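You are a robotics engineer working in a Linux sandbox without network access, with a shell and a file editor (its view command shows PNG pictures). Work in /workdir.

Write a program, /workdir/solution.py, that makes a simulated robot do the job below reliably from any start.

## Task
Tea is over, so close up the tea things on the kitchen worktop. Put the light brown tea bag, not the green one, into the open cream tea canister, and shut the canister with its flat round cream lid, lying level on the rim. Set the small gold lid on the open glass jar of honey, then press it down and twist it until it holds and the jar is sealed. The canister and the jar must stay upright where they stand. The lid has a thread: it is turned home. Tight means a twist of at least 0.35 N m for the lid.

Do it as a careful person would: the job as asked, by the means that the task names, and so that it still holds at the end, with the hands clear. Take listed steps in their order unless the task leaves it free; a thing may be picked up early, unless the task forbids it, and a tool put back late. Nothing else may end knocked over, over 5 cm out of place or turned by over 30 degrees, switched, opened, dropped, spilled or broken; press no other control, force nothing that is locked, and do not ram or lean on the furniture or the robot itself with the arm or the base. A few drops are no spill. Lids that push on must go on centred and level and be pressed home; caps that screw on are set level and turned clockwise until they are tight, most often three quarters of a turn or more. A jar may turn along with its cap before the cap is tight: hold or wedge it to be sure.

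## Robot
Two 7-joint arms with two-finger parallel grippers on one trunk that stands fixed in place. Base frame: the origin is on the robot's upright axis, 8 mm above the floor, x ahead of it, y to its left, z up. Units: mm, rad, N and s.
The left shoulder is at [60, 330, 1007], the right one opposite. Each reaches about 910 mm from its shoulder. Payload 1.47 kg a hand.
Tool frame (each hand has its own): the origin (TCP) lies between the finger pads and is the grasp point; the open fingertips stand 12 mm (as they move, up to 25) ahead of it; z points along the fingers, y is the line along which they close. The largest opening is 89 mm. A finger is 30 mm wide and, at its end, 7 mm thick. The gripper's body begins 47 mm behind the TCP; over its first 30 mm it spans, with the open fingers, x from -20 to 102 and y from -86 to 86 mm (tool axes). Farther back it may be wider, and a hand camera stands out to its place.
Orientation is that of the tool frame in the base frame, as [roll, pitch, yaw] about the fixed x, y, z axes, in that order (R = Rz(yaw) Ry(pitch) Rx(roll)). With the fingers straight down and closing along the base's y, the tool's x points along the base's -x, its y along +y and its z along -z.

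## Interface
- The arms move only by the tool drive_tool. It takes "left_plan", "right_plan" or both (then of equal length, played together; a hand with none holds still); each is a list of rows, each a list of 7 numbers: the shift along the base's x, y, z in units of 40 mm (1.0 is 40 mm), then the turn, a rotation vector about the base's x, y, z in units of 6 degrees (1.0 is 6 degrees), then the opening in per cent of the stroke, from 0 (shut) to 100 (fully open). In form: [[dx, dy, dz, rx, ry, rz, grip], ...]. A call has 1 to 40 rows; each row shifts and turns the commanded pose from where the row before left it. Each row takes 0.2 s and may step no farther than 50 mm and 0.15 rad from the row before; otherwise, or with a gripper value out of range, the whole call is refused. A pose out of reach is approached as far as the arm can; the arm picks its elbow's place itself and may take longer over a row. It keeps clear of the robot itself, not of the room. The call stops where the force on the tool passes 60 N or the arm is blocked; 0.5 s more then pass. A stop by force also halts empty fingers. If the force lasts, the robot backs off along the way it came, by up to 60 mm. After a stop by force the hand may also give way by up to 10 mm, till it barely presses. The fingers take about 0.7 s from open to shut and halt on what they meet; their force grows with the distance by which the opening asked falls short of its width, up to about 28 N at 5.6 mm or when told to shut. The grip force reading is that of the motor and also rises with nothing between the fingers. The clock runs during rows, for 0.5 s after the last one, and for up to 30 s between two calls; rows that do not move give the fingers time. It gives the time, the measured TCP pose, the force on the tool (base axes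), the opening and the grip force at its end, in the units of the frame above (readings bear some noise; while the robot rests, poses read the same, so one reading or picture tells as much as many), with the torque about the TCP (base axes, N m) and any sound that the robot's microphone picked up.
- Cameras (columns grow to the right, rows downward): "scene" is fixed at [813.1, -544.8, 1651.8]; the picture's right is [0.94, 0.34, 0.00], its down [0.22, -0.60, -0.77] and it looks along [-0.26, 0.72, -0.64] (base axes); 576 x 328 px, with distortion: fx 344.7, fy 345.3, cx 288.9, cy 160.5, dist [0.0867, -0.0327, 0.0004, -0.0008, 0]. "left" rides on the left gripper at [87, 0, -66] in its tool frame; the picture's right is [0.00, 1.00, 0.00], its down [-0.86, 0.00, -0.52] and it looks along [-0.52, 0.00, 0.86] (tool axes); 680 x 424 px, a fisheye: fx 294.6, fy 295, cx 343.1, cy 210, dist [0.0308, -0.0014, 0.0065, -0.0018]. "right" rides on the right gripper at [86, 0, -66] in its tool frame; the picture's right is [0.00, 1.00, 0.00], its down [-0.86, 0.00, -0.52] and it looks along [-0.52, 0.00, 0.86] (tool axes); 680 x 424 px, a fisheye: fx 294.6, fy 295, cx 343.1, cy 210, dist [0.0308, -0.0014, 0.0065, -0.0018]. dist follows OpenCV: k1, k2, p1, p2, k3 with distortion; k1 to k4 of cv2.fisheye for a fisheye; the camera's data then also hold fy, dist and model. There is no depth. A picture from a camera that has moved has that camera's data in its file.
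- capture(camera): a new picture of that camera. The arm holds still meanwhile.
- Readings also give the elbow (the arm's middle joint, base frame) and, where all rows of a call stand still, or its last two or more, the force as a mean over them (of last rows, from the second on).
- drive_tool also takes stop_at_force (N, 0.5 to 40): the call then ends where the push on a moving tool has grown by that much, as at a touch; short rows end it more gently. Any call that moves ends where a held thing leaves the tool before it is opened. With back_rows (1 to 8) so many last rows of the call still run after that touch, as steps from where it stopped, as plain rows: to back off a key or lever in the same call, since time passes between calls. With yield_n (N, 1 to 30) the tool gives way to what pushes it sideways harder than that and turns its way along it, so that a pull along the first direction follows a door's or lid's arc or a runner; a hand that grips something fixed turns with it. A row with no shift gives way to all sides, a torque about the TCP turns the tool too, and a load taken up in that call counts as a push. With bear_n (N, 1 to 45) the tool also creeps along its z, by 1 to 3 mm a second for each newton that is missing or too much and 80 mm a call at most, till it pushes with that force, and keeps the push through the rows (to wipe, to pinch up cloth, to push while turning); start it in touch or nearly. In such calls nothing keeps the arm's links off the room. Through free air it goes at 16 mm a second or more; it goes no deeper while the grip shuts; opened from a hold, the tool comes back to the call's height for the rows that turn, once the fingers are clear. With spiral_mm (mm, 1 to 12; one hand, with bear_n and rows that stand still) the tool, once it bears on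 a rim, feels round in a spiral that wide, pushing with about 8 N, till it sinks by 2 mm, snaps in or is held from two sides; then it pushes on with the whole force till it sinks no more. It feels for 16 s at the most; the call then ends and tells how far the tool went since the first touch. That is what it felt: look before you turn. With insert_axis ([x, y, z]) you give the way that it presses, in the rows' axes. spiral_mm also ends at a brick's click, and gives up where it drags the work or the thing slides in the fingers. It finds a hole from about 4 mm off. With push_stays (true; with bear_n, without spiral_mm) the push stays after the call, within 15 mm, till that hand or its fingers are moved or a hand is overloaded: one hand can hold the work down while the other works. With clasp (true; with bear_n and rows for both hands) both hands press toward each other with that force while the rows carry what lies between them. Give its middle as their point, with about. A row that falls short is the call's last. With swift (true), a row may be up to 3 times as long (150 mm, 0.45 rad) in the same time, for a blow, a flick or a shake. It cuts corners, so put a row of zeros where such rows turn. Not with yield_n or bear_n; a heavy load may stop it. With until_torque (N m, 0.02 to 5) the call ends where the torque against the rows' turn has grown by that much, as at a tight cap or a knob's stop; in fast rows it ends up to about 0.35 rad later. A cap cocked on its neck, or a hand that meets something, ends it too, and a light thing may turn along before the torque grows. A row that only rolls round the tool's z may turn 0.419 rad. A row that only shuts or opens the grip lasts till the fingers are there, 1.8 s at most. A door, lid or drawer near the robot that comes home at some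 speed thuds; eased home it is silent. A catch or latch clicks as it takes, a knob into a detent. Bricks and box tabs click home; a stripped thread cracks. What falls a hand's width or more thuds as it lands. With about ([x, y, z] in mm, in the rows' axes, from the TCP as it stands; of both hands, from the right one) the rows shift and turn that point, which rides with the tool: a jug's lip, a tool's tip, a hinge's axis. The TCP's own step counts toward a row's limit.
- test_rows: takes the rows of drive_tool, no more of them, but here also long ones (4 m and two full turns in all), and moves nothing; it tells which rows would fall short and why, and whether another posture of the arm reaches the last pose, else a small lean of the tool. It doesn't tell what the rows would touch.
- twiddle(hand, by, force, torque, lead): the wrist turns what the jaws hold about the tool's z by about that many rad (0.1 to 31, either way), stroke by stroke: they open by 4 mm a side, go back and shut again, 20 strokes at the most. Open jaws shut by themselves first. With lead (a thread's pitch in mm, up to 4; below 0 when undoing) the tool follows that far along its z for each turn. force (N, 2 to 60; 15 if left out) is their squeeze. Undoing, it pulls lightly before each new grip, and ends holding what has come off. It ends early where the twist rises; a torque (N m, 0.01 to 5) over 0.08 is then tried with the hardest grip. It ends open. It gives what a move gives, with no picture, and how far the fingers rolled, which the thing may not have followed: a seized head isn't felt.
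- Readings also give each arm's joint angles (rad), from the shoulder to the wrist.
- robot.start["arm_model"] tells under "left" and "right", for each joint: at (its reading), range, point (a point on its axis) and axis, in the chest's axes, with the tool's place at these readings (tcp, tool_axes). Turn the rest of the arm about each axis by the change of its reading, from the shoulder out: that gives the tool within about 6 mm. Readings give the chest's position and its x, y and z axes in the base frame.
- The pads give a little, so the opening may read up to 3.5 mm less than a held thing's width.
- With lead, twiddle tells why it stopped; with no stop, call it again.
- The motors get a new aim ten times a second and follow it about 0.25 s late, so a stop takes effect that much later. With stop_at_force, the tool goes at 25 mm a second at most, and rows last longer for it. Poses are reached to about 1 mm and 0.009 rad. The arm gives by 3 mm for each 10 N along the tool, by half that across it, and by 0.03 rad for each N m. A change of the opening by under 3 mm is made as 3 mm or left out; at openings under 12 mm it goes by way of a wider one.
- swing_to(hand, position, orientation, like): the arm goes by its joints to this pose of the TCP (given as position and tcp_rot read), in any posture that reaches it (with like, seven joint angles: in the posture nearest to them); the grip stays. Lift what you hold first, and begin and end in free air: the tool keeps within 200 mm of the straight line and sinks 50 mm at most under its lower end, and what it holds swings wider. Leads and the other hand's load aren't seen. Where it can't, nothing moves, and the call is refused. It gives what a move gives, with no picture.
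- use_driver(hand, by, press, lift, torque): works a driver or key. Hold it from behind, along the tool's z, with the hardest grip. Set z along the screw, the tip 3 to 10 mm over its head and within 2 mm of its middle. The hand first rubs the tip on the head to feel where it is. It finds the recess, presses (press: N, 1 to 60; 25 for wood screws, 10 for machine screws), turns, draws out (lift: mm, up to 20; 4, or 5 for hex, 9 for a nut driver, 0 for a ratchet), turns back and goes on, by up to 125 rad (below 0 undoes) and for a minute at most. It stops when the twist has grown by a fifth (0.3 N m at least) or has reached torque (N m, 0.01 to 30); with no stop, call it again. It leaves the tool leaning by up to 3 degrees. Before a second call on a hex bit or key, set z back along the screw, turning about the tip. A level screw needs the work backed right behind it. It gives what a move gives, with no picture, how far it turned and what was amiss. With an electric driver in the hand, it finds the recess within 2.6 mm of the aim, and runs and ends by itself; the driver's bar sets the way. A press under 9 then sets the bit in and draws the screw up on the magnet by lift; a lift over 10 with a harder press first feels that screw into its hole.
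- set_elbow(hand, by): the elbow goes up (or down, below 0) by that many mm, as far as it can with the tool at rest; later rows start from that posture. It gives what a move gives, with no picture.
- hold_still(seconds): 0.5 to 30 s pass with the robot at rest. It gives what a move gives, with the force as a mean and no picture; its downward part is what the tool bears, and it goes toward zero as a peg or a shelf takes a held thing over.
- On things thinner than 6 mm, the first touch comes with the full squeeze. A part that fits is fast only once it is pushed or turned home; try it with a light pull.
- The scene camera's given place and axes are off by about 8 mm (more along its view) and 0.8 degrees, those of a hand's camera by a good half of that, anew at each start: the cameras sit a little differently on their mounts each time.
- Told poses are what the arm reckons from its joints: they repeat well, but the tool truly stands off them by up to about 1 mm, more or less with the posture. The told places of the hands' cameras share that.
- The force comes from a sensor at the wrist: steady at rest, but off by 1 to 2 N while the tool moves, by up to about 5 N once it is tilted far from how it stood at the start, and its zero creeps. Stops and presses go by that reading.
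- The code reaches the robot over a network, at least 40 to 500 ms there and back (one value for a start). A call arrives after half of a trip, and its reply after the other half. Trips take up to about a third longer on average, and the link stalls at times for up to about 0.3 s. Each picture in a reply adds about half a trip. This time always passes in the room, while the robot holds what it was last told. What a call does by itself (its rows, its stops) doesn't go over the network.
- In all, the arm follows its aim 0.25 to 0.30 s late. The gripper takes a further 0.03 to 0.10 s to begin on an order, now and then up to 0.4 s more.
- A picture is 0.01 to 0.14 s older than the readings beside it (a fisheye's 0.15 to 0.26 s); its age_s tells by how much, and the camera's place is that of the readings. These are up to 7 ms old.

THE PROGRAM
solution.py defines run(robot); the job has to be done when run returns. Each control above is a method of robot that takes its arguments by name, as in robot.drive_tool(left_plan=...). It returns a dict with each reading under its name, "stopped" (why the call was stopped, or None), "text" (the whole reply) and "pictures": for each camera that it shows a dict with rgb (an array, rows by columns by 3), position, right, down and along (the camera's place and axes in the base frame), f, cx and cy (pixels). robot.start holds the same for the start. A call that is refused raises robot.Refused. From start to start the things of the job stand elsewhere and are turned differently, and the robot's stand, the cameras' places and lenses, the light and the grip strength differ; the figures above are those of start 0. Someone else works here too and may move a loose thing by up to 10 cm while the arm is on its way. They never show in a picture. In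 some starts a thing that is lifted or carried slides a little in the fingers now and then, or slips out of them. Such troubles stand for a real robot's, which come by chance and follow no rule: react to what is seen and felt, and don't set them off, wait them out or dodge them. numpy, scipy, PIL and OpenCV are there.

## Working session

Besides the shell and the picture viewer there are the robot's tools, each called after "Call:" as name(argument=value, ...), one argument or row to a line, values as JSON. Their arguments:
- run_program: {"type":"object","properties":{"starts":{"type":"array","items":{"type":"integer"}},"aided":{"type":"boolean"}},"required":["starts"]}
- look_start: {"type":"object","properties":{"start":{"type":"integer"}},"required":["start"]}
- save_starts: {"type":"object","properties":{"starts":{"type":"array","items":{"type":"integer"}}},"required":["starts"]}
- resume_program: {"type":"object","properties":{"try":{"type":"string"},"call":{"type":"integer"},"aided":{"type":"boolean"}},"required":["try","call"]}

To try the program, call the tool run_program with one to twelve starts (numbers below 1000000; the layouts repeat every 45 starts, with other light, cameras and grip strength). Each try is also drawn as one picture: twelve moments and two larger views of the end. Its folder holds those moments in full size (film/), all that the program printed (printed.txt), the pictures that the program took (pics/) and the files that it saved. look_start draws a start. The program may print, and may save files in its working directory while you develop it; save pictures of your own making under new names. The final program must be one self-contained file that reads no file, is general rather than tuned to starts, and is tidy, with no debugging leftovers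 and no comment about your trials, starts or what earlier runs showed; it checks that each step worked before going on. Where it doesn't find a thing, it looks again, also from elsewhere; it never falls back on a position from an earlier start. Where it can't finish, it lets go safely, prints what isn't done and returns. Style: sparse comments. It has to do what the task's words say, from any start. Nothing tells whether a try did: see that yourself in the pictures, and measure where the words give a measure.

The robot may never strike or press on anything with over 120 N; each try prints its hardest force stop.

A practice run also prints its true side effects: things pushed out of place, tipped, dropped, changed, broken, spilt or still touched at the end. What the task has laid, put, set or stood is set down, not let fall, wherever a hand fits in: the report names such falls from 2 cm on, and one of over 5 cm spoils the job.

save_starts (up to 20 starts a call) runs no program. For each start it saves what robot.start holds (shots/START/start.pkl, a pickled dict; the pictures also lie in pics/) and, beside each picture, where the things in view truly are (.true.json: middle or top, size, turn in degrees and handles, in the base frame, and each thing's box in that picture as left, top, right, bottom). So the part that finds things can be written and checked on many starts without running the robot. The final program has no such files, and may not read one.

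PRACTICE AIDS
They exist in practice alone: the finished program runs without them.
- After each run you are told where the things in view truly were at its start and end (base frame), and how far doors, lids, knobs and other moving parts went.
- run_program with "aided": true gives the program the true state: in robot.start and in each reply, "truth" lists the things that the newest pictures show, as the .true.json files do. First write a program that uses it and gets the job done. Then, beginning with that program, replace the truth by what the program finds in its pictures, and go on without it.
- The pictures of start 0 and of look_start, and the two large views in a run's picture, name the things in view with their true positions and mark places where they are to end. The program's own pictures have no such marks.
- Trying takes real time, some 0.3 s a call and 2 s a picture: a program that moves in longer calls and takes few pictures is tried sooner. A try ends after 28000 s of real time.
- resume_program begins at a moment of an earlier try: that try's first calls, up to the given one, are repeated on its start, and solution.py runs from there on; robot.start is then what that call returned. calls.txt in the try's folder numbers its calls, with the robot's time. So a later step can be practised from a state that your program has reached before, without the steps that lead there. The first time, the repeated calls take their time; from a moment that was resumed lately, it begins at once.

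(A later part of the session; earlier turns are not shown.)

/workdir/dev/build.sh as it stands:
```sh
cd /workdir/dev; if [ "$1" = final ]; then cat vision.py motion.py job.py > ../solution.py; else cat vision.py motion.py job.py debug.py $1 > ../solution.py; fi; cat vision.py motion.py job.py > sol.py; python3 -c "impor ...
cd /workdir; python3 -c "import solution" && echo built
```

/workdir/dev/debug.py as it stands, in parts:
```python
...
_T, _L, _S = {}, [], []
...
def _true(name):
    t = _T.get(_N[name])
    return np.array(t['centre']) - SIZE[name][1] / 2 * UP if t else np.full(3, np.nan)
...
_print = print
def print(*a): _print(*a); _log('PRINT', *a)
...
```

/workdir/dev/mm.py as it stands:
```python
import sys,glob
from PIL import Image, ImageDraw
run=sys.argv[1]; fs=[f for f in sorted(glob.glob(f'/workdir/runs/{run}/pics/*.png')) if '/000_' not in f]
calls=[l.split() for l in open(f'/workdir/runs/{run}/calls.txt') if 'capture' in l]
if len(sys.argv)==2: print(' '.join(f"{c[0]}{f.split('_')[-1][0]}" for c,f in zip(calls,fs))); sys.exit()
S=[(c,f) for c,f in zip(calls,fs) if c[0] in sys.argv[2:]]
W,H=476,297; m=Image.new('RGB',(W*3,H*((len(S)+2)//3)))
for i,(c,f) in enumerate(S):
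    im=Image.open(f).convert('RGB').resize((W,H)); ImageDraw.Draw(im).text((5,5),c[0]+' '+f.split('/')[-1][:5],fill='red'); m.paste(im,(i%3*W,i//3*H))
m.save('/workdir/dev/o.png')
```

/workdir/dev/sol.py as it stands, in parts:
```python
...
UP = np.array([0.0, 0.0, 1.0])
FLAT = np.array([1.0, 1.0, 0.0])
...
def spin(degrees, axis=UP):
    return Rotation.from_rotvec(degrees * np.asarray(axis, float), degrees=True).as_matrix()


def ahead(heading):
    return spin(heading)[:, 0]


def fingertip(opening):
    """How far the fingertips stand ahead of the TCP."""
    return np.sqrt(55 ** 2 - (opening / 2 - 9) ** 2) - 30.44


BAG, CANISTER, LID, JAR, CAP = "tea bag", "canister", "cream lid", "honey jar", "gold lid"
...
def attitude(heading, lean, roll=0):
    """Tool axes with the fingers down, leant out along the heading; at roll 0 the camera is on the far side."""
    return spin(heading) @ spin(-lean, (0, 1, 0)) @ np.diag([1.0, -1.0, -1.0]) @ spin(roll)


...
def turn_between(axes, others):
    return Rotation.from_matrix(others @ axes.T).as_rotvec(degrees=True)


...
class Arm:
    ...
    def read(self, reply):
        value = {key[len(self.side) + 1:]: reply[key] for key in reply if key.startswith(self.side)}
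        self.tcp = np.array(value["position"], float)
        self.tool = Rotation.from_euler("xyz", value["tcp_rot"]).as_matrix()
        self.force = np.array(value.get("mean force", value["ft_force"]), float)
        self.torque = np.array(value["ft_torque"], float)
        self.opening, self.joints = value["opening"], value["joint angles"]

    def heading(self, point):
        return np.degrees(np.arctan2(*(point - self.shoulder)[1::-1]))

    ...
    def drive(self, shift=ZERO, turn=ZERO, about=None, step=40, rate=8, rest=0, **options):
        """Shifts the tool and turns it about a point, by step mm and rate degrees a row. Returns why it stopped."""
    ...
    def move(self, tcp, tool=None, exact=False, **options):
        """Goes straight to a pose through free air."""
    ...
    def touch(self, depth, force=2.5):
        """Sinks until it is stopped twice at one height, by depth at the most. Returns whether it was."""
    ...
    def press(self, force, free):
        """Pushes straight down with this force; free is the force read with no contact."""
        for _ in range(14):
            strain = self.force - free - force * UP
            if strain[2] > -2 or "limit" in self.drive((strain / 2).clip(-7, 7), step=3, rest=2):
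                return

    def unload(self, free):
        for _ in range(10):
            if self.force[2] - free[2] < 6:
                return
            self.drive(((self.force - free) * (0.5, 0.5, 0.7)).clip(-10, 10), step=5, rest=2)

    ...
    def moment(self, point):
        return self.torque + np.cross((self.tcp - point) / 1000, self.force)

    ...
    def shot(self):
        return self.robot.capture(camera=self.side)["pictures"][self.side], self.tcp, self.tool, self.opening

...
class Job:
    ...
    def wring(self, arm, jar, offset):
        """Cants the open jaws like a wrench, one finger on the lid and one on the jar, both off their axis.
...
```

```bash
cd /workdir/dev; ls *.py *.sh | tr '\n' ' '; cat fin.py; for f in $(grep -l "CALL wring" ../runs/0[6789]*/log.txt ../runs/1*/log.txt); do echo -n "$(basename $(dirname $f)) "; grep -E "SHOT|CALL wring|CALL plan_hold" $f | awk '/SHOT/{match($0,/honey jar:\[[^]]*\][^ ]*/); j=substr($0,RSTART+10,RLENGTH-10); match($0,/gold lid:\[[^]]*\][^ ]*/); g=substr($0,RSTART+9,RLENGTH-9); split(j,a,"/"); split(g,b,"/"); cur=a[1] " j" a[2] " rel " (b[2]-a[2]+720)%360; if (p) {printf "-> %s | ", cur; p=0}} /plan_hold/{printf "%s | ", cur} /wring/{printf "%s W%s ", cur, $3; p=1}'; echo; done | sed 's/\.0//g' | tail -28 | cut -c1-220
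```

```text
bagan.py bagan2.py bagfar.py bagset.py build.sh c2.py callno.py cam.py capcol.py capset.py cases4.py chk.py common.py crops.py data.py debug.py easestat.py exp_jar2.py fin.py final_v103.py final_v105.py final_v88.py final_v96.py flips.py gen4.py job.py job_old.py job_v24.py job_v28.py job_v40.py job_v55.py job_v72.py job_v86.py job_v88.py l.sh lg.py lib0.py lidset.py lst.py mm.py mont.py motion.py motion_v28.py off.py reach.py relstat.py s.sh show.sh sol.py st.py summ.py t.py t46.py t_408.py t_415.py t_442.py t_cap.py t_detect.py t_finger.py t_held.py t_op.py t_pinch.py t_plan.py t_x11.py v0.py vision.py vision_old.py vision_v88.py wob.py x1.py x10.py x11.py x12.py x13.py x14.py x2.py x3.py x4.py x4b.py x5.py x6.py x7.py x8.py x9.py import json,pickle,glob,sys
from PIL import Image
from sol import *
np.set_printoptions(precision=1,suppress=True,linewidth=200)
A=lambda c: np.array([c[n] for n in ('right','down','along')],float).T
class Try:
    def __init__(s,run):
        s.st=pickle.load(open('/workdir/shots/%s/start.pkl'%run.split('start')[1],'rb'))
        fs=[f for f in sorted(glob.glob(f'/workdir/runs/{run}/pics/*.png')) if '/000_' not in f]
        s.f=dict(zip([int(l.split()[0]) for l in open(f'/workdir/runs/{run}/calls.txt') if 'capture' in l],fs))
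        k=list(s.f); s.mount={side:calibrate([s.shot(c,o) for c,o in zip(ks,(88.7,88.7,40))]) for side,ks in (('left',k[:3]),('right',k[3:6]))}
    def shot(s,call,opening):
        f=s.f[call]; side=f.split('_')[-1][:-4]; c0=s.st['pictures'][side]; R=Rotation.from_euler('xyz',s.st[side+'_tcp_rot']).as_matrix()
        c=json.load(open(f[:-3]+'json')); c['rgb']=np.array(Image.open(f).convert('RGB'))
        tool=A(c)@A(c0).T@R; tool=Rotation.from_matrix(tool).as_matrix()
        return c,np.array(c['position'])+tool@R.T@(np.array(s.st[side+'_position'])-c0['position']),tool,opening
    def view(s,call,opening=88.7): return View(*s.shot(call,opening),s.mount[s.f[call].split('_')[-1][:-4]])
def crop(v,poses,name=CAP):
    c=v.project(poses[0][0]+poses[0][1][:,2]*10); x0,y0=np.int32(c)-(105,105); y0=min(y0,424-210); Z=2
    im=cv2.resize(v.lens['rgb'][y0:y0+210,x0:x0+210,::-1],None,fx=Z,fy=Z)
    for (f,a),col in zip(poses,((0,255,0),(255,0,0),(0,0,255))):
        for p in v.project(edges(name,f,a,v)[0]): cv2.circle(im,tuple(np.int32((p-(x0,y0)+.5)*Z).tolist()),1,col,-1)
    return im
class Fake: pass
def hold(v,held,name=CAP):
    j=Job.__new__(Job); j.held=held; a=Fake(); a.tcp,a.tool,a.opening=v.tcp,v.tool,v.opening; j.check_hold(a,name,v); return j.held
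if __name__=='__main__':
  ims=[]
  for run,pk,calls in (('096_start1503',194,(203,207)),('096_start3422',128,(137,141))):
    t=Try(run); tool=t.view(pk).tool; held=(np.array([-14.5,0,22]),tool.T@facing(tool)); h0=held
    for c in calls:
        v=t.view(c,57); held=hold(v,held); print(run,c,held[0])
        ims.append(crop(v,[(v.tcp+v.tool@h[0],v.tool@h[1]) for h in (h0,held)]))
  cv2.imwrite('o.png',np.hstack(ims))
070_start316 [502, -610, 967] j161 rel 166 | [498, -608, 967] j117 rel 278 W13.5:52 -> [498, -617, 967] j127 rel 257 | 
070_start352 [495, -666, 972] j-79 rel 55 | [491, -665, 972] j-119 rel 165 W13.5:53 -> [495, -672, 972] j-113 rel 145 | 
070_start361 [503, -608, 967] j160 rel 167 | [500, -605, 967] j116 rel 281 W13.5:53 -> [505, -609, 967] j126 rel 257 | 
070_start397 [493, -666, 972] j-80 rel 55 | [488, -663, 972] j-113 rel 159 W13.5:50 -> [491, -667, 972] j-107 rel 145 | 
071_start316 [502, -609, 967] j160 rel 168 | [498, -606, 967] j157 rel 341 W13.5:6 -> [504, -608, 967] j161 rel 304 | [504, -608, 967] j161 rel 304 | [504, -608, 967] j161 rel 280 W13.5:49 -> [508, -612, 967] j172 rel 25
071_start352 [494, -665, 972] j-78 rel 54 | [492, -664, 972] j-82 rel 192 W13.5:9 -> [499, -670, 972] j-81 rel 164 | [499, -670, 972] j-81 rel 164 | [498, -670, 972] j-105 rel 163 W13.5:50 -> [499, -676, 972] j-97 rel 14
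072_start406  j rel 0 |  j rel 0 W13.5:50 ->  j rel 0 | 
087_start442  j rel 0 |  j rel 0 W13.5:57 ->  j rel 0 | 
087_start451  j rel 0 |  j rel 0 W13.5:53 ->  j rel 0 | 
113_start496 [503, -609, 967] j161 rel 167 | [502, -607, 967] j139 rel 282 W13.5:93 -> [529, -628, 967] j140 rel 282 | 
```

```bash
cd /workdir/dev; for r in 087_start451 087_start442 072_start406 070_start361 070_start397; do echo == $r; grep -E "^r (\w+<)?wring" ../runs/$r/log.txt | awk '/^r move/{last=$0; next} {if(last){print last; last=""} print}' | head -11 | sed -E 's/<tighten\S*//; s/<g\S*//; s/ G [0-9.]+//; s/ q \[[^]]*\]//; s/ p \[[^]]*\]//; s/ Tz \S+//; s/\): the force.*/T/' | tr -s ' ' | cut -c1-120; done; cat lg.py; python3 lg.py 113_start496 wring | cut -c1-60 | sed -n 7,18p
```

```text
== 087_start451
r move<wring d [-0.2 -7.3 -4.3] F [ 0.4 -0.7 0.5] op 88.9 
r touch<wring d [ 0.2 0.2 -7.3] F [ 0.5 -1.1 1. ] op 88.9 dT
r touch<wring d [ 0.1 0.1 -0.1] F [ 0.3 -1. 1.2] op 88.9 T
r press<wring d [ 0. 0. -0.4] F [ 0.3 -0.7 6. ] op 89.3 
r press<wring d [ 0.1 0.1 -0.3] F [-0.8 -0.4 9.1] op 89.3 
r wring d [ 0.7 0.9 -2.2] F [-2.5 -3.8 44.5] op 90.5 
r wring d [ 0.1 0.8 -0.8] F [-2.2 -1.5 44.9] op 90.9 
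r wring d [-0.4 1.3 0.3] F [-2.4 0.9 46.3] op 91.3 
r wring d [-0.6 1.7 0.2] F [-0.8 2.3 45. ] op 91.3 
r wring d [-0.6 2.1 -0.1] F [-0.8 3.2 44.8] op 91.3 
r wring d [0. 2.4 0.2] F [-1.9 4.4 45.6] op 91.3 
== 087_start442
r move<wring d [ 0.1 0.2 -1.1] F [0. 0.6 0. ] op 88.4 
r touch<wring d [ 0.1 0.1 -5.3] F [-0.4 0.2 1.1] op 88.7 dT
r touch<wring d [ 0.1 0. -0.2] F [-0.3 0.1 1.3] op 88.7 T
r press<wring d [ 0.4 0.2 -0.6] F [-2.2 0.9 6.2] op 89.3 
r press<wring d [ 0. 0. -0.1] F [-1.9 0.9 9. ] op 89.3 
r wring d [ 0.1 0.1 -1.7] F [-3.8 -3.5 44.6] op 90.4 
r wring d [-0.6 1.2 -0.3] F [-2.6 -0.4 44.8] op 90.4 
r wring d [0. 1.7 0.1] F [-3.4 2.8 45.1] op 90.4 
r wring d [-0.2 2.2 0.2] F [-1.8 4.3 45.7] op 90.4 
r wring d [0.4 2.8 0.4] F [-1. 6.1 44.8] op 90.4 
r wring d [-0.9 1.9 0. ] F [-1.5 6.5 45.4] op 90.4 
== 072_start406
r move<wring d [-0.3 -7.8 -3.9] F [-0.3 -0.1 -0.8] op 88.5 
r touch<wring d [-0.1 0. -3.8] F [-0.6 -0.3 0.5] op 88.9 T
r touch<wring d [ 0.2 0. -0.5] F [-0.7 -0.4 0.4] op 88.9 T
r press<wring d [ 0.2 0.2 -0.6] F [-0.7 -0.3 5.1] op 88.9 
r press<wring d [ 0.2 0. -0.2] F [-1.6 -0.1 7.8] op 89.3 
r wring d [ 1.6 1.4 -2.7] F [-1.3 -3.4 44.7] op 90.5 
r wring d [ 0.1 0.7 -0.5] F [-2.6 0.3 44.9] op 90.9 
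r wring d [ 0. 0.3 -0.8] F [-0.2 -1.2 45. ] op 91.3 
r wring d [-0.1 0.9 -0.1] F [-2.3 0.7 45.7] op 91.3 
r wring d [-0.9 2.1 0. ] F [-3.9 3.1 45.5] op 91.3 
r wring d [-0.9 2.3 0.2] F [-2.9 4.8 45.5] op 91.3 
== 070_start361
r move<wring d [-0.5 -7.9 -4.1] F [-0.2 0.9 0.2] op 88.9 
r touch<wring d [-0.2 -0.1 -6.1] F [ 0.1 -0.1 0.4] op 88.9 dT
r touch<wring d [ 0.1 0. -0.1] F [-0.3 -0.2 0.7] op 88.9 T
r press<wring d [ 1.2 -0.3 -0.6] F [-1.8 1.2 7.6] op 89.1 
r press<wring d [-0.1 0. -0.2] F [0.5 0.1 8.9] op 89.1 
r wring d [ 0.2 1.4 -2.3] F [-2.2 -4. 44.7] op 90.0 
r wring d [-0.2 0.3 -0.6] F [-3. 0.2 44.8] op 90.4 
r wring d [-0.5 0.7 -0.9] F [-1.3 0.9 44.7] op 90.9 
r wring d [-0.2 0.8 -0.7] F [-1.1 1.9 44.3] op 91.3 
r wring d [-1. 0.8 -0.5] F [-1.8 2.4 44.9] op 91.3 
r wring d [-0.5 1.7 0.1] F [-2.1 4.8 45.4] op 91.3 
== 070_start397
r move<wring d [1. 0.7 0.9] F [-1.2 -0.1 1. ] op 88.8 
r touch<wring d [-0.2 0. -5.4] F [-0.9 -0.2 1.5] op 88.8 dT
r touch<wring d [ 0. 0. -0.1] F [-1.1 -0.4 1.8] op 88.8 T
r press<wring d [ 0.4 -0.3 -0.5] F [-3.1 0.8 6.9] op 89.2 
r press<wring d [ 0. 0. -0.1] F [-1.6 -0.6 9.6] op 89.2 
r wring d [-0.3 1.1 -2.2] F [-5.7 -3.4 44.6] op 90.0 
r wring d [-0.2 0.5 -0.5] F [-4.4 -1.5 45. ] op 90.4 
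r wring d [-0.4 1.1 -1.1] F [-2.5 -0.2 44.1] op 90.7 
r wring d [0. 1.6 0.4] F [-3.7 0.8 45.4] op 90.7 
r wring d [-0.4 1.8 0.1] F [-4.6 3.8 45.8] op 90.7 
r wring d [-0.4 2.2 0.1] F [-3. 5.4 45.5] op 90.7 
import sys,re
# usage: lg.py run pattern [things]  -- prints the log lines whose call chain matches, with shots between them
run,pat=sys.argv[1],sys.argv[2]
L=open(f'/workdir/runs/{run}/log.txt').read().split('\n')
idx=[i for i,l in enumerate(L) if re.search(pat,l)]
a,b=idx[0]-int(sys.argv[3]) if len(sys.argv)>3 else idx[0],idx[-1]+(int(sys.argv[4]) if len(sys.argv)>4 else 0)
last={}
for i,l in enumerate(L):
    if l.startswith('SHOT'):
        d=dict(re.findall(r'([a-z][a-z ]+):(\[[^]]*\]/\S+)',l))
        l='SHOT '+l.split()[1]+' '+' '.join(f'{k}:{v}' for k,v in d.items() if last.get(k)!=v).replace('.0','').replace(', ',',');last=d
    if a<=i<=b:
        l=re.sub(r' q \[[^]]*\]','',l);l=re.sub(r'^([lr] \w+(<\w+)?)\S*',r'\1',l);l=re.sub(r'\s+',' ',l).replace('[ ','[').replace(' ]',']').replace('): the force on the tool changed by as muc','TOUCH')
        print(i,l)
165 r move<wring p [473.7 -599.9 1000.5] d [-0.1 0.3 -1.] F 
166 r move<wring p [474.8 -599.7 1001.3] d [1.1 0.2 0.8] F [
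167 r touch<wring p [474.8 -599.5 998.] d [0. 0.2 -3.3] F [-
168 r touch<wring p [474.3 -599.4 996.2] d [-0.5 0.1 -1.8] F
169 r touch<wring p [474. -599. 994.7] d [-0.3 0.4 -1.5] F [
170 r touch<wring p [474.4 -598.9 993.] d [0.4 0.1 -1.7] F [
171 r touch<wring p [474.6 -598.9 991.3] d [0.2 0. -1.7] F [
172 r touch<wring p [474.7 -599. 986.5] d [0.1 -0.1 -4.8] F 
173 r press<wring p [475.3 -599. 985.1] d [0.6 0. -1.4] F [0
174 r press<wring p [475.7 -599. 984.7] d [0.4 0. -0.4] F [-
175 r wring<g p [471. -594.9 940.3] d [-4.7 4.1 -44.4] F [-1
176 r wring<g p [476.7 -595.2 938.] d [5.7 -0.3 -2.3] F [-4.
```

```bash
cd /workdir/dev; cat callno.py; python3 mm.py 113_start496; cat > x14.py <<'E'

def _tr(arm, tag):
    r = arm.robot.capture(camera='right')
    print(tag, arm.tcp, arm.force, arm.opening, [(t['centre'], t['yaw'], t['tilt']) for t in r['truth'] if t['name'] in ('lid', 'clover honey jar')])
def run(robot):
    arm = Arm(robot, 'right'); arm.grip = 89
    _tr(arm, 'start')
    for i in range(6):
        s = arm.drive(-6 * UP, step=0.7, stop_at_force=2.5)
        _tr(arm, s[:20])
    robot.capture(camera='scene')
E
sh build.sh x14.py; sed -n 155,168p ../runs/113_start496/log.txt | cut -c1-40
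```

```text
import sys,re
L=open(f'/workdir/runs/{sys.argv[1]}/log.txt').read().split('\n');C=[c for c in open(f'/workdir/runs/{sys.argv[1]}/calls.txt').read().split('\n') if 'swing' not in c]
n=0
for i,l in enumerate(L):
    if re.match(r'[lr] |SHOT',l): n+=1
    if re.search(sys.argv[2],l): print(i,'call',C[n-1],'|',l[:70])
3l 5l 7l 10r 12r 14r 17r 20r 22r 24r 26r 29r 32r 41r 56r 58r 62r 130r 132r 136r 167r 169r 171r 173r
built
r move<travel<sight_jar<g<tighten_one_ha
r move<travel<sight_jar<g<tighten_one_ha
r move<travel<sight_jar<g<tighten_one_ha
SHOT 19 tea bag:[615.0, -384.0, 914.0]/-
CALL sight_jar (array([ 0.3, -0.2, -0.8]
r move<wring<g<tighten_one_handed<tighte
r move<wring<g<tighten_one_handed<tighte
r move<wring<g<tighten_one_handed<tighte
r move<wring<g<tighten_one_handed<tighte
r move<wring<g<tighten_one_handed<tighte
r move<wring<g<tighten_one_handed<tighte
r move<wring<g<tighten_one_handed<tighte
r move<wring<g<tighten_one_handed<tighte
r touch<wring<g<tighten_one_handed<tight
```

Call:
resume_program(
  try="113_start496",
  call=144,
  aided=true,
)

```text
start 496: the program ran to its end; ended at 277 s after 14 calls; force stops 0; side effects: s clover honey jar is still touched; picture: runs/114_start496/film.png
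truly, at the start (base frame, mm): breakfast tea bag middle [615.0, -384.0, 914.0], turned -50.0 degrees; tea canister middle [715.0, -470.0, 978.0], turned -50.0 degrees; tea canister lid middle [750.0, -310.0, 924.0], turned -50.0 degrees; clover honey jar middle [504.0, -610.0, 967.0], turned 160.0 degrees
truly, at the end (base frame, mm): breakfast tea bag middle [615.0, -384.0, 914.0], turned -50.0 degrees; tea canister middle [715.0, -470.0, 978.0], turned -50.0 degrees; tea canister lid middle [750.0, -310.0, 924.0], turned -50.0 degrees; clover honey jar middle [510.0, -603.0, 967.0], turned 138.0 degrees; lid middle [510.0, -603.0, 1020.0], turned 60.0 degrees; large glass board middle [348.0, -688.0, 908.0], turned -50.0 degrees; white jug middle [635.0, -825.0, 1011.0], turned 30.0 degrees; white mug middle [797.0, -629.0, 990.0], turned -145.0 degrees; small glass board middle [723.0, -372.0, 908.0], turned -50.0 degrees; grey mug middle [781.0, -729.0, 1080.0], turned -45.0 degrees; desert magnet middle [316.0, -473.0, 706.0], turned -140.0 degrees; brown mug middle [776.0, -649.0, 1180.0], turned -120.0 degrees; kitchen roll middle [524.0, -958.0, 1021.0], turned -50.0 degrees; mug tree middle [811.0, -684.0, 1081.0], turned -50.0 degrees; glacier magnet middle [174.0, -592.0, 736.0], turned -140.0 degrees; vineyard magnet middle [415.0, -389.0, 633.0], turned -140.0 degrees
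truly, parts that move: front right ring knob turns from 0 (shut) to 165 (open) degrees: 0 at the start, 0 to 0 on the way, 0 at the end; back right ring knob turns from 0 (shut) to 165 (open) degrees: 0 at the start, 0 to 0 on the way, 0 at the end; top oven dial turns from 0 (shut) to 200 (open) degrees: 0 at the start, 0 to 0 on the way, 0 at the end
start [ 474.7 -599.7 1001.5] [ 0.2  0.  -0.3] 88.9 [([502.0, -609.0, 967.0], 139.0, 0), ([502.0, -609.0, 1020.0], 61.0, 0)]
stopped in row 8 (ri [ 474.9 -599.2  998. ] [ 0.1  0.4 -0.1] 88.9 [([503.0, -609.0, 967.0], 139.0, 0), ([503.0, -609.0, 1020.0], 61.0, 0)]
stopped in row 6 (ri [ 474.4 -599.4  996.2] [ 0.1  0.2 -0.2] 88.9 [([504.0, -608.0, 967.0], 139.0, 0), ([504.0, -608.0, 1020.0], 60.0, 0)]
stopped in row 9 (ri [ 474.3 -598.8  992.4] [-0.1  0.1 -0.1] 88.9 [([507.0, -605.0, 967.0], 139.0, 0), ([507.0, -605.0, 1020.0], 60.0, 0)]
stopped in row 6 (ri [ 474.6 -598.9  990.7] [-0.1 -0.4  0. ] 88.9 [([508.0, -604.0, 967.0], 139.0, 0), ([508.0, -604.0, 1020.0], 60.0, 0)]
stopped in row 5 (ri [ 473.9 -599.1  989.1] [ 0.  -0.2 -0.1] 88.9 [([508.0, -604.0, 967.0], 138.0, 0), ([508.0, -604.0, 1020.0], 60.0, 0)]
stopped in row 5 (ri [ 474.3 -599.   988.1] [ 0.1 -0.1 -0.1] 88.9 [([510.0, -603.0, 967.0], 138.0, 0), ([510.0, -603.0, 1020.0], 60.0, 0)]
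```

```bash
cd /workdir/dev; cat > x14.py <<'E'

def _tr(arm, tag):
    r = arm.robot.capture(camera='right')
    print(tag, arm.tcp, arm.force, arm.opening, [(t['centre'], t['yaw'], t['tilt']) for t in r['truth'] if t['name'] in ('lid', 'clover honey jar')])
def run(robot):
    arm = Arm(robot, 'right'); arm.grip = 89
    jar, offset = np.array([502.3, -607.2, 909.7]), 13.5
    way, axes = ahead(arm.heading(jar)), spin(arm.heading(jar) + 30)
    beside_jar, beside_lid = np.sqrt(np.square([34, 28.3]) - offset ** 2)
    drop = np.sqrt(89 ** 2 + 8 ** 2 - (beside_jar + beside_lid) ** 2)
    on_lid, hinge = jar + axes @ (-offset, -beside_lid, 115), axes[:, 0]
    free, idle = arm.force, arm.moment(on_lid)
    arm.drive(-16 * UP, step=0.7, stop_at_force=2.5)
    _tr(arm, 'touch')
    for i in range(9):
        strain = arm.force - free
        arm.drive(0.4 * strain * FLAT - 3 * UP - 0.7 * way, -1.3 * hinge, on_lid - drop / 2 * UP, rate=0.5, rest=2)
        _tr(arm, '%.2f' % ((arm.moment(on_lid) - idle) @ hinge))
E
sh build.sh x14.py
```

```text
built
```

Call:
resume_program(
  try="113_start496",
  call=144,
  aided=true,
)

```text
start 496: the program ran to its end; ended at 285 s after 20 calls; force stops 0; side effects: none; picture: runs/115_start496/film.png
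truly, at the start (base frame, mm): breakfast tea bag middle [615.0, -384.0, 914.0], turned -50.0 degrees; tea canister middle [715.0, -470.0, 978.0], turned -50.0 degrees; tea canister lid middle [750.0, -310.0, 924.0], turned -50.0 degrees; clover honey jar middle [504.0, -610.0, 967.0], turned 160.0 degrees
truly, at the end (base frame, mm): breakfast tea bag middle [615.0, -384.0, 914.0], turned -50.0 degrees; tea canister middle [715.0, -470.0, 978.0], turned -50.0 degrees; tea canister lid middle [750.0, -310.0, 924.0], turned -50.0 degrees; clover honey jar middle [516.0, -603.0, 967.0], turned 136.0 degrees; lid middle [516.0, -603.0, 1020.0], turned 58.0 degrees; large glass board middle [348.0, -688.0, 908.0], turned -50.0 degrees; white jug middle [635.0, -825.0, 1011.0], turned 30.0 degrees; white mug middle [797.0, -629.0, 990.0], turned -145.0 degrees; desert magnet middle [316.0, -473.0, 706.0], turned -140.0 degrees; small glass board middle [723.0, -372.0, 908.0], turned -50.0 degrees; brown mug middle [776.0, -649.0, 1180.0], turned -120.0 degrees; kitchen roll middle [524.0, -958.0, 1021.0], turned -50.0 degrees; mug tree middle [811.0, -684.0, 1081.0], turned -50.0 degrees; glacier magnet middle [174.0, -592.0, 736.0], turned -140.0 degrees; vineyard magnet middle [415.0, -389.0, 633.0], turned -140.0 degrees; safari magnet middle [269.0, -512.0, 611.0], turned -140.0 degrees
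touch [ 474.9 -599.5  998. ] [-0.2  0.   0. ] 88.9 [([503.0, -609.0, 967.0], 139.0, 0), ([503.0, -609.0, 1020.0], 61.0, 0)]
0.06 [ 473.9 -598.8  994.9] [-0.1 -0.5  1.5] 88.9 [([504.0, -607.0, 967.0], 139.0, 0), ([504.0, -607.0, 1020.0], 60.0, 0)]
0.05 [ 472.9 -598.   991.3] [-0.  -0.2  1.7] 88.9 [([507.0, -604.0, 967.0], 138.0, 0), ([507.0, -604.0, 1020.0], 59.0, 0)]
0.09 [ 473.5 -598.1  988.1] [-0.3 -0.3  2.8] 88.9 [([511.0, -604.0, 967.0], 137.0, 0), ([511.0, -604.0, 1020.0], 58.0, 0)]
-0.00 [ 471.8 -597.8  984.3] [ 0.3 -0.1  0.3] 88.9 [([512.0, -603.0, 967.0], 137.0, 0), ([512.0, -603.0, 1020.0], 58.0, 0)]
0.02 [ 471.4 -596.7  980. ] [ 0.1 -0.3 -0. ] 88.9 [([514.0, -602.0, 967.0], 136.0, 0), ([514.0, -602.0, 1020.0], 58.0, 0)]
-0.05 [ 471.  -597.2  976.4] [ 0.1 -0.1 -0.2] 88.9 [([515.0, -602.0, 967.0], 136.0, 0), ([515.0, -602.0, 1020.0], 58.0, 0)]
0.15 [ 470.5 -597.   973.7] [0.1 0.4 3.1] 88.9 [([515.0, -602.0, 967.0], 136.0, 0), ([515.0, -602.0, 1020.0], 58.0, 0)]
0.15 [ 469.2 -597.   969.1] [0.2 0.3 2.7] 88.9 [([516.0, -603.0, 967.0], 136.0, 0), ([516.0, -603.0, 1020.0], 58.0, 0)]
-0.01 [ 468.8 -596.6  964.6] [ 0.6  0.1 -0.3] 88.9 [([516.0, -603.0, 967.0], 136.0, 0), ([516.0, -603.0, 1020.0], 58.0, 0)]
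```

```bash
cd /workdir/dev; cat > x14.py <<'E'

def _tr(arm, tag):
    r = arm.robot.capture(camera='right')
    print(tag, arm.tcp, arm.force, arm.opening, [(t['centre'], t['yaw'], t['tilt']) for t in r['truth'] if t['name'] in ('lid', 'clover honey jar')])
def run(robot):
    job = Job(robot); arm = job.arms[1]
    _tr(arm, 'start')
    print(job.wring(arm, np.array([502.3, -607.2, 909.7]), 10))
    _tr(arm, 'end')
    import re
    for l in _L[5:-4]: _print(re.sub(r' p \[.*?\]| q \[.*?\]| G \S+| +(?= )', '', l)[:90])
E
sh build.sh x14.py
```

```text
built
```

Call:
resume_program(
  try="113_start496",
  call=136,
  aided=true,
)

```text
start 496: the program ran to its end; ended at 294 s after 21 calls; force stops 0; side effects: s clover honey jar was pushed out of place; picture: runs/116_start496/film.png
truly, at the start (base frame, mm): breakfast tea bag middle [615.0, -384.0, 914.0], turned -50.0 degrees; tea canister middle [715.0, -470.0, 978.0], turned -50.0 degrees; tea canister lid middle [750.0, -310.0, 924.0], turned -50.0 degrees; clover honey jar middle [504.0, -610.0, 967.0], turned 160.0 degrees
truly, at the end (base frame, mm): breakfast tea bag middle [615.0, -384.0, 914.0], turned -50.0 degrees; tea canister middle [715.0, -470.0, 978.0], turned -50.0 degrees; tea canister lid middle [750.0, -310.0, 924.0], turned -50.0 degrees; clover honey jar middle [586.0, -587.0, 962.0], turned 115.0 degrees; lid middle [586.0, -587.0, 1015.0], turned 12.0 degrees; large glass board middle [349.0, -689.0, 908.0], turned -50.0 degrees; white jug middle [635.0, -825.0, 1011.0], turned 30.0 degrees; brown mug middle [776.0, -649.0, 1180.0], turned -120.0 degrees; white mug middle [797.0, -629.0, 990.0], turned -145.0 degrees; grey mug middle [781.0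, -729.0, 1080.0], turned -45.0 degrees; kitchen roll middle [524.0, -958.0, 1021.0], turned -50.0 degrees; small glass board middle [723.0, -372.0, 908.0], turned -50.0 degrees; mug tree middle [811.0, -684.0, 1081.0], turned -50.0 degrees; desert magnet middle [316.0, -473.0, 706.0], turned -140.0 degrees
truly, parts that move: front right ring knob turns from 0 (shut) to 165 (open) degrees: 0 at the start, 0 to 0 on the way, 0 at the end; back right ring knob turns from 0 (shut) to 165 (open) degrees: 0 at the start, 0 to 0 on the way, 0 at the end; top oven dial turns from 0 (shut) to 200 (open) degrees: 0 at the start, 0 to 0 on the way, 0 at the end
start [ 503.4 -606.2 1079.5] [-0.2  0.2  0.2] 67.5 [([502.0, -607.0, 967.0], 139.0, 0), ([502.0, -607.0, 1020.0], 61.0, 0)]
0.35443779472342823
end [ 473.3 -594.1 1078.6] [ 0.2  0.  -0.4] 88.9 [([586.0, -587.0, 962.0], 115.0, 0), ([586.0, -587.0, 1015.0], 12.0, 0)]
r touch<wring<g<run d [ 0.3 0. -0.1] F [-0.1 -0.3 0.8] Tz -0.01 op 88.9 ): the force on th
r press<wring<g<run d [ 0.4 0. -0.6] F [-0.1 -0.2 6.5] Tz 0.01 op 89.3 
r press<wring<g<run d [ 0.3 -0.1 -0.3] F [-0.6 0.1 9.5] Tz 0.01 op 89.3 
r wring<g<run d [ 1.2 2.2 -3.1] F [-0.4 -3.8 44.6] Tz -0.08 op 90.1 
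r wring<g<run d [-0.3 0.3 -0.4] F [-1.8 0.1 45.5] Tz -0.11 op 90.1 
r wring<g<run d [-0.1 0.7 -0.9] F [-0.9 -0.6 44.7] Tz -0.14 op 90.5 
r wring<g<run d [-0.4 0.4 -1.1] F [-0.2 1.2 44.3] Tz -0.12 op 90.9 
r wring<g<run d [-0.2 1.6 -0.1] F [-2.6 3.4 46.3] Tz 0.08 op 90.9 
r wring<g<run d [-0.3 1.6 0. ] F [-0. 4.2 44.7] Tz 0.07 op 90.9 
r wring<g<run d [-0.5 1. 0.2] F [-1. 3.2 45.2] Tz 0.03 op 90.9 
r wring<g<run d [ -7.4 -7.9 -17.2] F [0.6 0. 0. ] Tz -0.04 op 88.9 
r wring<g<run d [ 1.7 -2.9 10.2] F [ 0.6 0. -0.3] Tz -0.03 op 88.9 
r wring<g<run d [ 0.7 -4. 9.4] F [ 0.8 0.2 -0.3] Tz -0.06 op 88.9 
r wring<g<run d [0. 4. 4.3] F [ 0.4 -0.1 -0.4] Tz 0.00 op 88.9
```

```bash
cd /workdir/dev; tail -8 ../runs/116_start496/calls.txt | tr '\n' ';'; cat > x14.py <<'E'

def _tr(arm, tag):
    r = arm.robot.capture(camera='right')
    print(tag, arm.tcp, arm.force, arm.opening, [(t['centre'], t['yaw'], t['tilt']) for t in r['truth'] if t['name'] in ('lid', 'clover honey jar')])
def run(robot):
    arm = Arm(robot, 'right'); arm.grip = 89
    jar, offset = np.array([502.3, -607.2, 909.7]), 10
    way, axes = ahead(arm.heading(jar)), spin(arm.heading(jar) + 30)
    beside_jar, beside_lid = np.sqrt(np.square([34, 28.3]) - offset ** 2)
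    drop = np.sqrt(89 ** 2 + 8 ** 2 - (beside_jar + beside_lid) ** 2)
    on_lid, hinge = jar + axes @ (-offset, -beside_lid, 115), axes[:, 0]
    show = lambda: _tr(arm, '%.2f %.2f' % tuple((arm.moment(on_lid) @ axes)[:2]))
    pressing = dict(bear_n=45, insert_axis=[0, 0, -1], push_stays=True)
    show()
    for i in range(4):
        arm.drive(0.4 * arm.force * FLAT - 2 * hinge, 1.7 * hinge, on_lid - drop / 2 * UP, rate=0.5, rest=2, **pressing); show()
    for i in range(3):
        arm.drive(10 * UP - hinge, 1 * hinge, on_lid - drop / 2 * UP, rate=0.3); show()
E
sh build.sh x14.py
```

```text
150 277.4 s drive_tool;151 279.5 s drive_tool;152 281.7 s drive_tool;153 284.0 s drive_tool;154 286.3 s drive_tool;155 288.9 s drive_tool;156 293.4 s drive_tool;157 293.7 s capture;built
```

Call:
resume_program(
  try="116_start496",
  call=151,
  aided=true,
)

```text
start 496: the program ran to its end; ended at 296 s after 15 calls; force stops 0; side effects: s clover honey jar/cap is still touched; glass saver2 is still touched; picture: runs/117_start496/film.png
truly, at the start (base frame, mm): breakfast tea bag middle [615.0, -384.0, 914.0], turned -50.0 degrees; tea canister middle [715.0, -470.0, 978.0], turned -50.0 degrees; tea canister lid middle [750.0, -310.0, 924.0], turned -50.0 degrees; clover honey jar middle [504.0, -610.0, 967.0], turned 160.0 degrees
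truly, at the end (base frame, mm): breakfast tea bag middle [615.0, -384.0, 914.0], turned -50.0 degrees; tea canister middle [715.0, -470.0, 978.0], turned -50.0 degrees; tea canister lid middle [750.0, -310.0, 924.0], turned -50.0 degrees; clover honey jar middle [526.0, -574.0, 967.0], turned 98.0 degrees; lid middle [526.0, -574.0, 1020.0], turned -5.0 degrees; large glass board middle [341.0, -687.0, 908.0], turned -50.0 degrees; white jug middle [635.0, -825.0, 1011.0], turned 30.0 degrees; desert magnet middle [316.0, -473.0, 706.0], turned -140.0 degrees; white mug middle [797.0, -629.0, 990.0], turned -145.0 degrees; small glass board middle [723.0, -372.0, 908.0], turned -50.0 degrees; glacier magnet middle [174.0, -592.0, 736.0], turned -140.0 degrees; vineyard magnet middle [415.0, -389.0, 633.0], turned -140.0 degrees; kitchen roll middle [524.0, -958.0, 1021.0], turned -50.0 degrees; mug tree middle [811.0, -684.0, 1081.0], turned -50.0 degrees; brown mug middle [776.0, -649.0, 1180.0], turned -120.0 degrees; safari magnet middle [269.0, -512.0, 611.0], turned -140.0 degrees
2.36 -0.14 [ 478.6 -592.8  992.1] [-1.   3.2 45.2] 90.9 [([511.0, -604.0, 970.0], 150.0, 6), ([508.0, -598.0, 1022.0], 46.0, 6)]
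1.58 0.18 [ 474.1 -594.4  991.4] [-1.5 -0.6 43.8] 90.1 [([509.0, -603.0, 970.0], 153.0, 8), ([503.0, -599.0, 1022.0], 50.0, 8)]
0.28 0.06 [ 465.1 -594.3  951.3] [0.3 0.9 2.9] 89.3 [([533.0, -576.0, 967.0], 103.0, 6), ([538.0, -572.0, 1019.0], -1.0, 6)]
3.89 1.52 [ 469.5 -594.7  941.3] [-3.7 -2.  43.3] 87.4 [([539.0, -580.0, 967.0], 103.0, 3), ([542.0, -578.0, 1019.0], 0.0, 3)]
3.84 0.99 [ 468.2 -593.4  939.8] [ 1.6 -4.  43.3] 87.4 [([538.0, -579.0, 967.0], 103.0, 2), ([539.0, -578.0, 1020.0], 0.0, 2)]
2.52 0.53 [ 464.5 -591.   940.3] [ 3.1 -0.4 26.7] 87.4 [([534.0, -577.0, 967.0], 103.0, 3), ([536.0, -575.0, 1020.0], -1.0, 3)]
0.76 0.12 [ 459.7 -591.   940.8] [1.7 0.9 8.9] 87.4 [([530.0, -577.0, 967.0], 103.0, 4), ([532.0, -574.0, 1019.0], -1.0, 4)]
-0.01 0.02 [ 456.4 -591.   946.4] [ 0.9 -0.8  1.9] 88.9 [([526.0, -574.0, 967.0], 98.0, 0), ([526.0, -574.0, 1020.0], -5.0, 0)]
```

```bash
cd /workdir/dev; cat > x14.py <<'E'

def _tr(arm, tag):
    r = arm.robot.capture(camera='right')
    t = {t['name']: t for t in r['truth']}; j, l = t.get('clover honey jar'), t.get('lid')
    print(tag, arm.tcp[2], arm.force, j and (j['centre'], j['tilt']), j and l and (l['yaw'] - j['yaw']) % 360)
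def _wring(self, arm, jar, offset):
        way, axes = ahead(arm.heading(jar)), spin(arm.heading(jar) + 30)
        beside_jar, beside_lid = np.sqrt(np.square([34, 28.3]) - offset ** 2)
        drop = np.sqrt(89 ** 2 + 8 ** 2 - (beside_jar + beside_lid) ** 2)
        cant = np.degrees(np.arctan2(drop, beside_jar + beside_lid) - np.arctan2(8, 89))
        on_lid, hinge = jar + axes @ (-offset, -beside_lid, 115), axes[:, 0]
        tool = spin(-cant, hinge) @ axes @ attitude(0, 0)
        tcp, arm.grip = on_lid - tool @ (15, 44.5, fingertip(89) - 8), 89
        for shift in (0, 6, 80), (0, 6, 10), (0, -2, 6):
            arm.move(tcp + axes @ shift, tool, exact=True)
        free, idle = arm.force, arm.moment(on_lid)
        show = lambda: _tr(arm, '%.2f' % ((arm.moment(on_lid) - idle) @ hinge))
        print(arm.touch(16), arm.tcp[2] - tcp[2])
        pressing = dict(bear_n=45, insert_axis=[0, 0, -1], push_stays=True)
        arm.press(10, free)
        arm.drive(-6 * way, step=0.7, rest=8, **pressing); show()
        for _ in range(7):
            strain = arm.force - free
            if strain[2] > 25 and (arm.moment(on_lid) - idle) @ hinge < 2.25:
                arm.drive(0.4 * strain * FLAT, -1.4 * hinge, on_lid - drop / 2 * UP, rate=0.5, rest=2, **pressing); show()
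        for _ in range(3):
            arm.drive(10 * UP + 2 * way, 2 * hinge, jar, rate=0.3); show()
        arm.unload(free)
        arm.drive(turn=turn_between(arm.tool, tool) + 4 * hinge, about=on_lid, rate=1)
        arm.move(arm.tcp + axes @ (0, 8, 80), step=5)
def run(robot):
    job = Job(robot); arm = job.arms[1]
    for offset in 6, 12:
        arm.shot()
        _wring(job, arm, _true(JAR) - 0.8 * UP, offset)
        _tr(arm, 'end')
E
sh build.sh x14.py
```

```text
built
```

Call:
resume_program(
  try="113_start496",
  call=136,
  aided=true,
)

```text
start 496: the program ran to its end; ended at 332 s after 54 calls; force stops 0; side effects: none; picture: runs/118_start496/film.png
truly, at the start (base frame, mm): breakfast tea bag middle [615.0, -384.0, 914.0], turned -50.0 degrees; tea canister middle [715.0, -470.0, 978.0], turned -50.0 degrees; tea canister lid middle [750.0, -310.0, 924.0], turned -50.0 degrees; clover honey jar middle [504.0, -610.0, 967.0], turned 160.0 degrees
truly, at the end (base frame, mm): breakfast tea bag middle [615.0, -384.0, 914.0], turned -50.0 degrees; tea canister middle [715.0, -470.0, 978.0], turned -50.0 degrees; tea canister lid middle [750.0, -310.0, 924.0], turned -50.0 degrees; clover honey jar middle [526.0, -616.0, 967.0], turned 147.0 degrees; lid middle [526.0, -616.0, 1020.0], turned 46.0 degrees; large glass board middle [348.0, -687.0, 908.0], turned -50.0 degrees; white jug middle [635.0, -825.0, 1011.0], turned 30.0 degrees; brown mug middle [776.0, -649.0, 1180.0], turned -120.0 degrees; white mug middle [797.0, -629.0, 990.0], turned -145.0 degrees; kitchen roll middle [524.0, -958.0, 1021.0], turned -50.0 degrees; mug tree middle [811.0, -684.0, 1081.0], turned -50.0 degrees; small glass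 board middle [723.0, -372.0, 908.0], turned -50.0 degrees; desert magnet middle [316.0, -473.0, 706.0], turned -140.0 degrees
True 0.5412806091275115
1.29 995.2 [ 0.5 -4.2 44.9] ([507.0, -606.0, 967.0], 0) 279.0
2.16 994.9 [-1.4 -1.7 45.7] ([507.0, -605.0, 967.0], 0) 279.0
2.42 994.9 [-0.5  0.  45.3] ([508.0, -605.0, 967.0], 0) 275.0
0.94 995.0 [ 2.5  1.6 29. ] ([507.0, -607.0, 967.0], 0) 274.0
0.43 994.4 [ 1.3  0.9 12. ] ([506.0, -612.0, 967.0], 0) 275.0
-0.02 995.0 [ 0.2  0.1 -0.2] ([506.0, -615.0, 967.0], 0) 274.0
end 1075.5 [ 0.6  0.3 -0.4] ([506.0, -615.0, 967.0], 0) 274.0
True 0.9601269372134311
1.16 993.0 [-0.3 -4.3 44.6] ([511.0, -614.0, 967.0], 0) 270.0
1.63 992.8 [-1.6 -0.8 45.1] ([511.0, -614.0, 967.0], 0) 268.0
2.13 992.4 [-1.7  0.1 46. ] ([511.0, -614.0, 967.0], 0) 265.0
2.25 991.0 [-0.7  0.5 44.2] ([512.0, -614.0, 967.0], 0) 258.0
0.00 972.3 [ 0.1 -0.2 -0.3] ([526.0, -616.0, 967.0], 0) 259.0
-0.04 983.1 [ 0.2 -0.4 -0.7] ([526.0, -616.0, 967.0], 0) 259.0
-0.01 992.0 [ 0.6 -0.1 -0.3] ([526.0, -616.0, 967.0], 0) 259.0
end 1072.9 [ 0.2 -0.2 -0.5] ([526.0, -616.0, 967.0], 0) 259.0
```

```bash
cd /workdir/dev; python3 - <<'E'
s=open('x14.py').read()
a=s.index("        pressing = dict"); b=s.index("        arm.unload(free)")
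s=s[:a]+'''        for push in 8, 16, 26, 36, 46, 50, 50, 50, 42, 34, 26, 18, 10, 3:
            strain, couple = arm.force - free - push * UP, (arm.moment(on_lid) - idle) @ hinge
            r = arm.drive((strain * (0.4, 0.4, 0.6)).clip(-7, 7), np.clip(1.5 * (couple - 0.048 * push), -1.2, 1.2) * hinge, on_lid, step=2, rest=2); show()
            if r or arm.tcp[2] < tcp[2] - 10: print(r); break
'''+s[b:]
s=s.replace('6, 12:','8, 11:')
open('x14.py','w').write(s)
E
sh build.sh x14.py
```

```text
built
```

Call:
resume_program(
  try="113_start496",
  call=136,
  aided=true,
)

```text
start 496: the program ran to its end; ended at 349 s after 77 calls; force stops 0; side effects: none; picture: runs/119_start496/film.png
truly, at the start (base frame, mm): breakfast tea bag middle [615.0, -384.0, 914.0], turned -50.0 degrees; tea canister middle [715.0, -470.0, 978.0], turned -50.0 degrees; tea canister lid middle [750.0, -310.0, 924.0], turned -50.0 degrees; clover honey jar middle [504.0, -610.0, 967.0], turned 160.0 degrees
truly, at the end (base frame, mm): breakfast tea bag middle [615.0, -384.0, 914.0], turned -50.0 degrees; tea canister middle [715.0, -470.0, 978.0], turned -50.0 degrees; tea canister lid middle [750.0, -310.0, 924.0], turned -50.0 degrees; clover honey jar middle [518.0, -598.0, 967.0], turned 143.0 degrees; lid middle [518.0, -598.0, 1020.0], turned 45.0 degrees; large glass board middle [349.0, -688.0, 908.0], turned -50.0 degrees; white jug middle [635.0, -825.0, 1011.0], turned 30.0 degrees; brown mug middle [776.0, -649.0, 1180.0], turned -120.0 degrees; white mug middle [797.0, -629.0, 990.0], turned -145.0 degrees; small glass board middle [723.0, -372.0, 908.0], turned -50.0 degrees; mug tree middle [811.0, -684.0, 1081.0], turned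 -50.0 degrees; kitchen roll middle [524.0, -958.0, 1021.0], turned -50.0 degrees; desert magnet middle [316.0, -473.0, 706.0], turned -140.0 degrees
True 0.44411100438571793
0.32 997.1 [-0.  -0.2  6.2] ([503.0, -607.0, 967.0], 0) 282.0
0.84 996.5 [-1.1 -0.8 15.8] ([504.0, -607.0, 967.0], 0) 281.0
1.35 996.0 [-1.9 -0.1 25.2] ([506.0, -607.0, 967.0], 0) 280.0
1.84 995.1 [-2.4  0.6 34.1] ([508.0, -608.0, 967.0], 0) 274.0
2.06 994.2 [-3.2  0.6 42.8] ([509.0, -608.0, 967.0], 0) 271.0
2.31 993.5 [-2.   0.6 48.6] ([510.0, -608.0, 967.0], 0) 267.0
2.28 993.4 [-1.6  0.2 48.9] ([510.0, -608.0, 967.0], 0) 267.0
2.58 993.3 [-0.2  0.2 49.8] ([511.0, -608.0, 967.0], 0) 266.0
1.53 993.2 [ 1.9 -0.7 41.5] ([511.0, -608.0, 967.0], 0) 266.0
1.12 991.9 [ 1.8 -0.6 31.9] ([510.0, -608.0, 967.0], 0) 265.0
1.18 991.9 [ 0.   1.1 27.5] ([510.0, -608.0, 967.0], 0) 265.0
0.69 992.2 [ 1.4  0.7 18.2] ([509.0, -607.0, 967.0], 0) 266.0
0.19 985.6 [ 0.5 -0.2  5.5] ([511.0, -604.0, 967.0], 0) 265.0

end 1068.8 [ 0.5 -0.2 -0.4] ([512.0, -603.0, 967.0], 0) 265.0
True 1.0559109173884735
0.25 996.8 [-0.4  0.2  5.9] ([513.0, -603.0, 967.0], 0) 265.0
0.87 996.2 [-1.1  0.1 15.3] ([515.0, -603.0, 967.0], 0) 266.0
1.34 995.9 [-2.1  0.7 24.4] ([516.0, -604.0, 967.0], 1) 266.0
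1.80 995.3 [-2.4  0.4 33.8] ([517.0, -604.0, 968.0], 1) 265.0
2.40 994.8 [-3.2  0.9 43.9] ([518.0, -604.0, 968.0], 1) 265.0
2.47 994.5 [-3.7  0.3 48.6] ([518.0, -604.0, 968.0], 1) 265.0
2.18 994.4 [ 1.  -1.1 47.6] ([517.0, -603.0, 968.0], 2) 265.0
2.52 993.9 [-1.2  0.7 50.4] ([518.0, -604.0, 968.0], 1) 263.0
1.72 994.0 [ 1.9 -2.1 41.1] ([517.0, -603.0, 968.0], 1) 262.0
1.53 994.1 [ 2.8 -0.7 33.7] ([517.0, -603.0, 968.0], 1) 262.0
1.25 993.9 [ 2.5 -0.9 26.7] ([517.0, -603.0, 967.0], 0) 262.0
0.86 994.4 [-0.1  1.  18.6] ([516.0, -603.0, 967.0], 0) 263.0
0.14 988.2 [ 0.3 -0.5  3.8] ([517.0, -599.0, 967.0], 0) 262.0
0.05 988.2 [ 0.2 -0.3  0.3] ([517.0, -599.0, 967.0], 0) 262.0
end 1071.1 [ 0.1  0.  -0.3] ([518.0, -598.0, 967.0], 0) 262.0
```

```bash
cd /workdir/runs; for r in 113_start521 113_start522 113_start501 086_start424 086_start425 086_start431; do echo $r $(grep -E "^r make_stroke|CALL make_stroke" $r/log.txt | sed -E 's/.* Tz (\S+) .* q \[.* (\S+) ?\](.*)/\1\3/; s/\).*torque.*/T/; s/CALL make_stroke (.*)/[\1]/' | tail -32 | tr -s ' \n' ' ' | cut -c1-330); done
```

```text
113_start521 0.02 0.02 0.02 [0:1] 0.01 0.02 0.03 [55:4] 0.03 0.02 -0.02 [110:-3] -0.02 -0.03 -0.01 [164:-2] 0.05 0.03 dT 0.01 [219:1] 0.05 T 0.52 0.64 0.49 [270:47] 0.05 T 0.48 0.44 0.69 0.73 [275:72]
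113_start522 0.00 -0.02 -0.02 [0:-1] 0.01 0.01 0.00 [50:-0] 0.01 0.00 0.01 [99:2] -0.01 0.00 -0.02 [149:-0] -0.01 0.00 0.01 [199:1] 0.00 dT 0.03 [249:4] 0.00 T 0.20 0.52 0.71 0.68 [268:69]
113_start501 0.00 0.02 0.01 [200:2] -0.12 dT 0.01 0.19 0.17 0.17 0.21 0.20 0.21 0.13 [250:15] -0.06 T 0.09 0.21 0.47 0.40 0.12 0.10 0.06 0.10 0.07 -0.01 0.06 0.07 0.14 0.32 0.56 0.54 [270:56]
086_start424 0.01 0.01 0.01 [0:1] 0.00 -0.01 -0.02 [55:-2] 0.00 -0.01 -0.02 [109:-1] -0.02 -0.01 -0.02 [165:-2] 0.01 0.02 dT 0.00 [219:1] 0.02 T 0.35 0.49 0.54 0.48 0.51 0.53 0.56 0.63 0.51 [270:52]
086_start425 0.00 -0.01 0.01 [0:1] 0.01 0.02 -0.01 [55:-2] 0.01 0.01 0.01 [110:1] 0.00 0.00 0.01 [165:1] 0.02 0.11 dT 0.10 [220:9] 0.04 T 0.41 0.41 0.72 0.77 [270:77]
086_start431 0.03 0.04 0.03 [0:-0] 0.03 0.02 0.04 [55:3] 0.04 0.03 0.02 [110:1] 0.03 0.02 0.02 [165:-0] 0.06 0.06 dT 0.05 [220:4] 0.03 T 0.18 0.52 0.62 0.56 [272:53]
```

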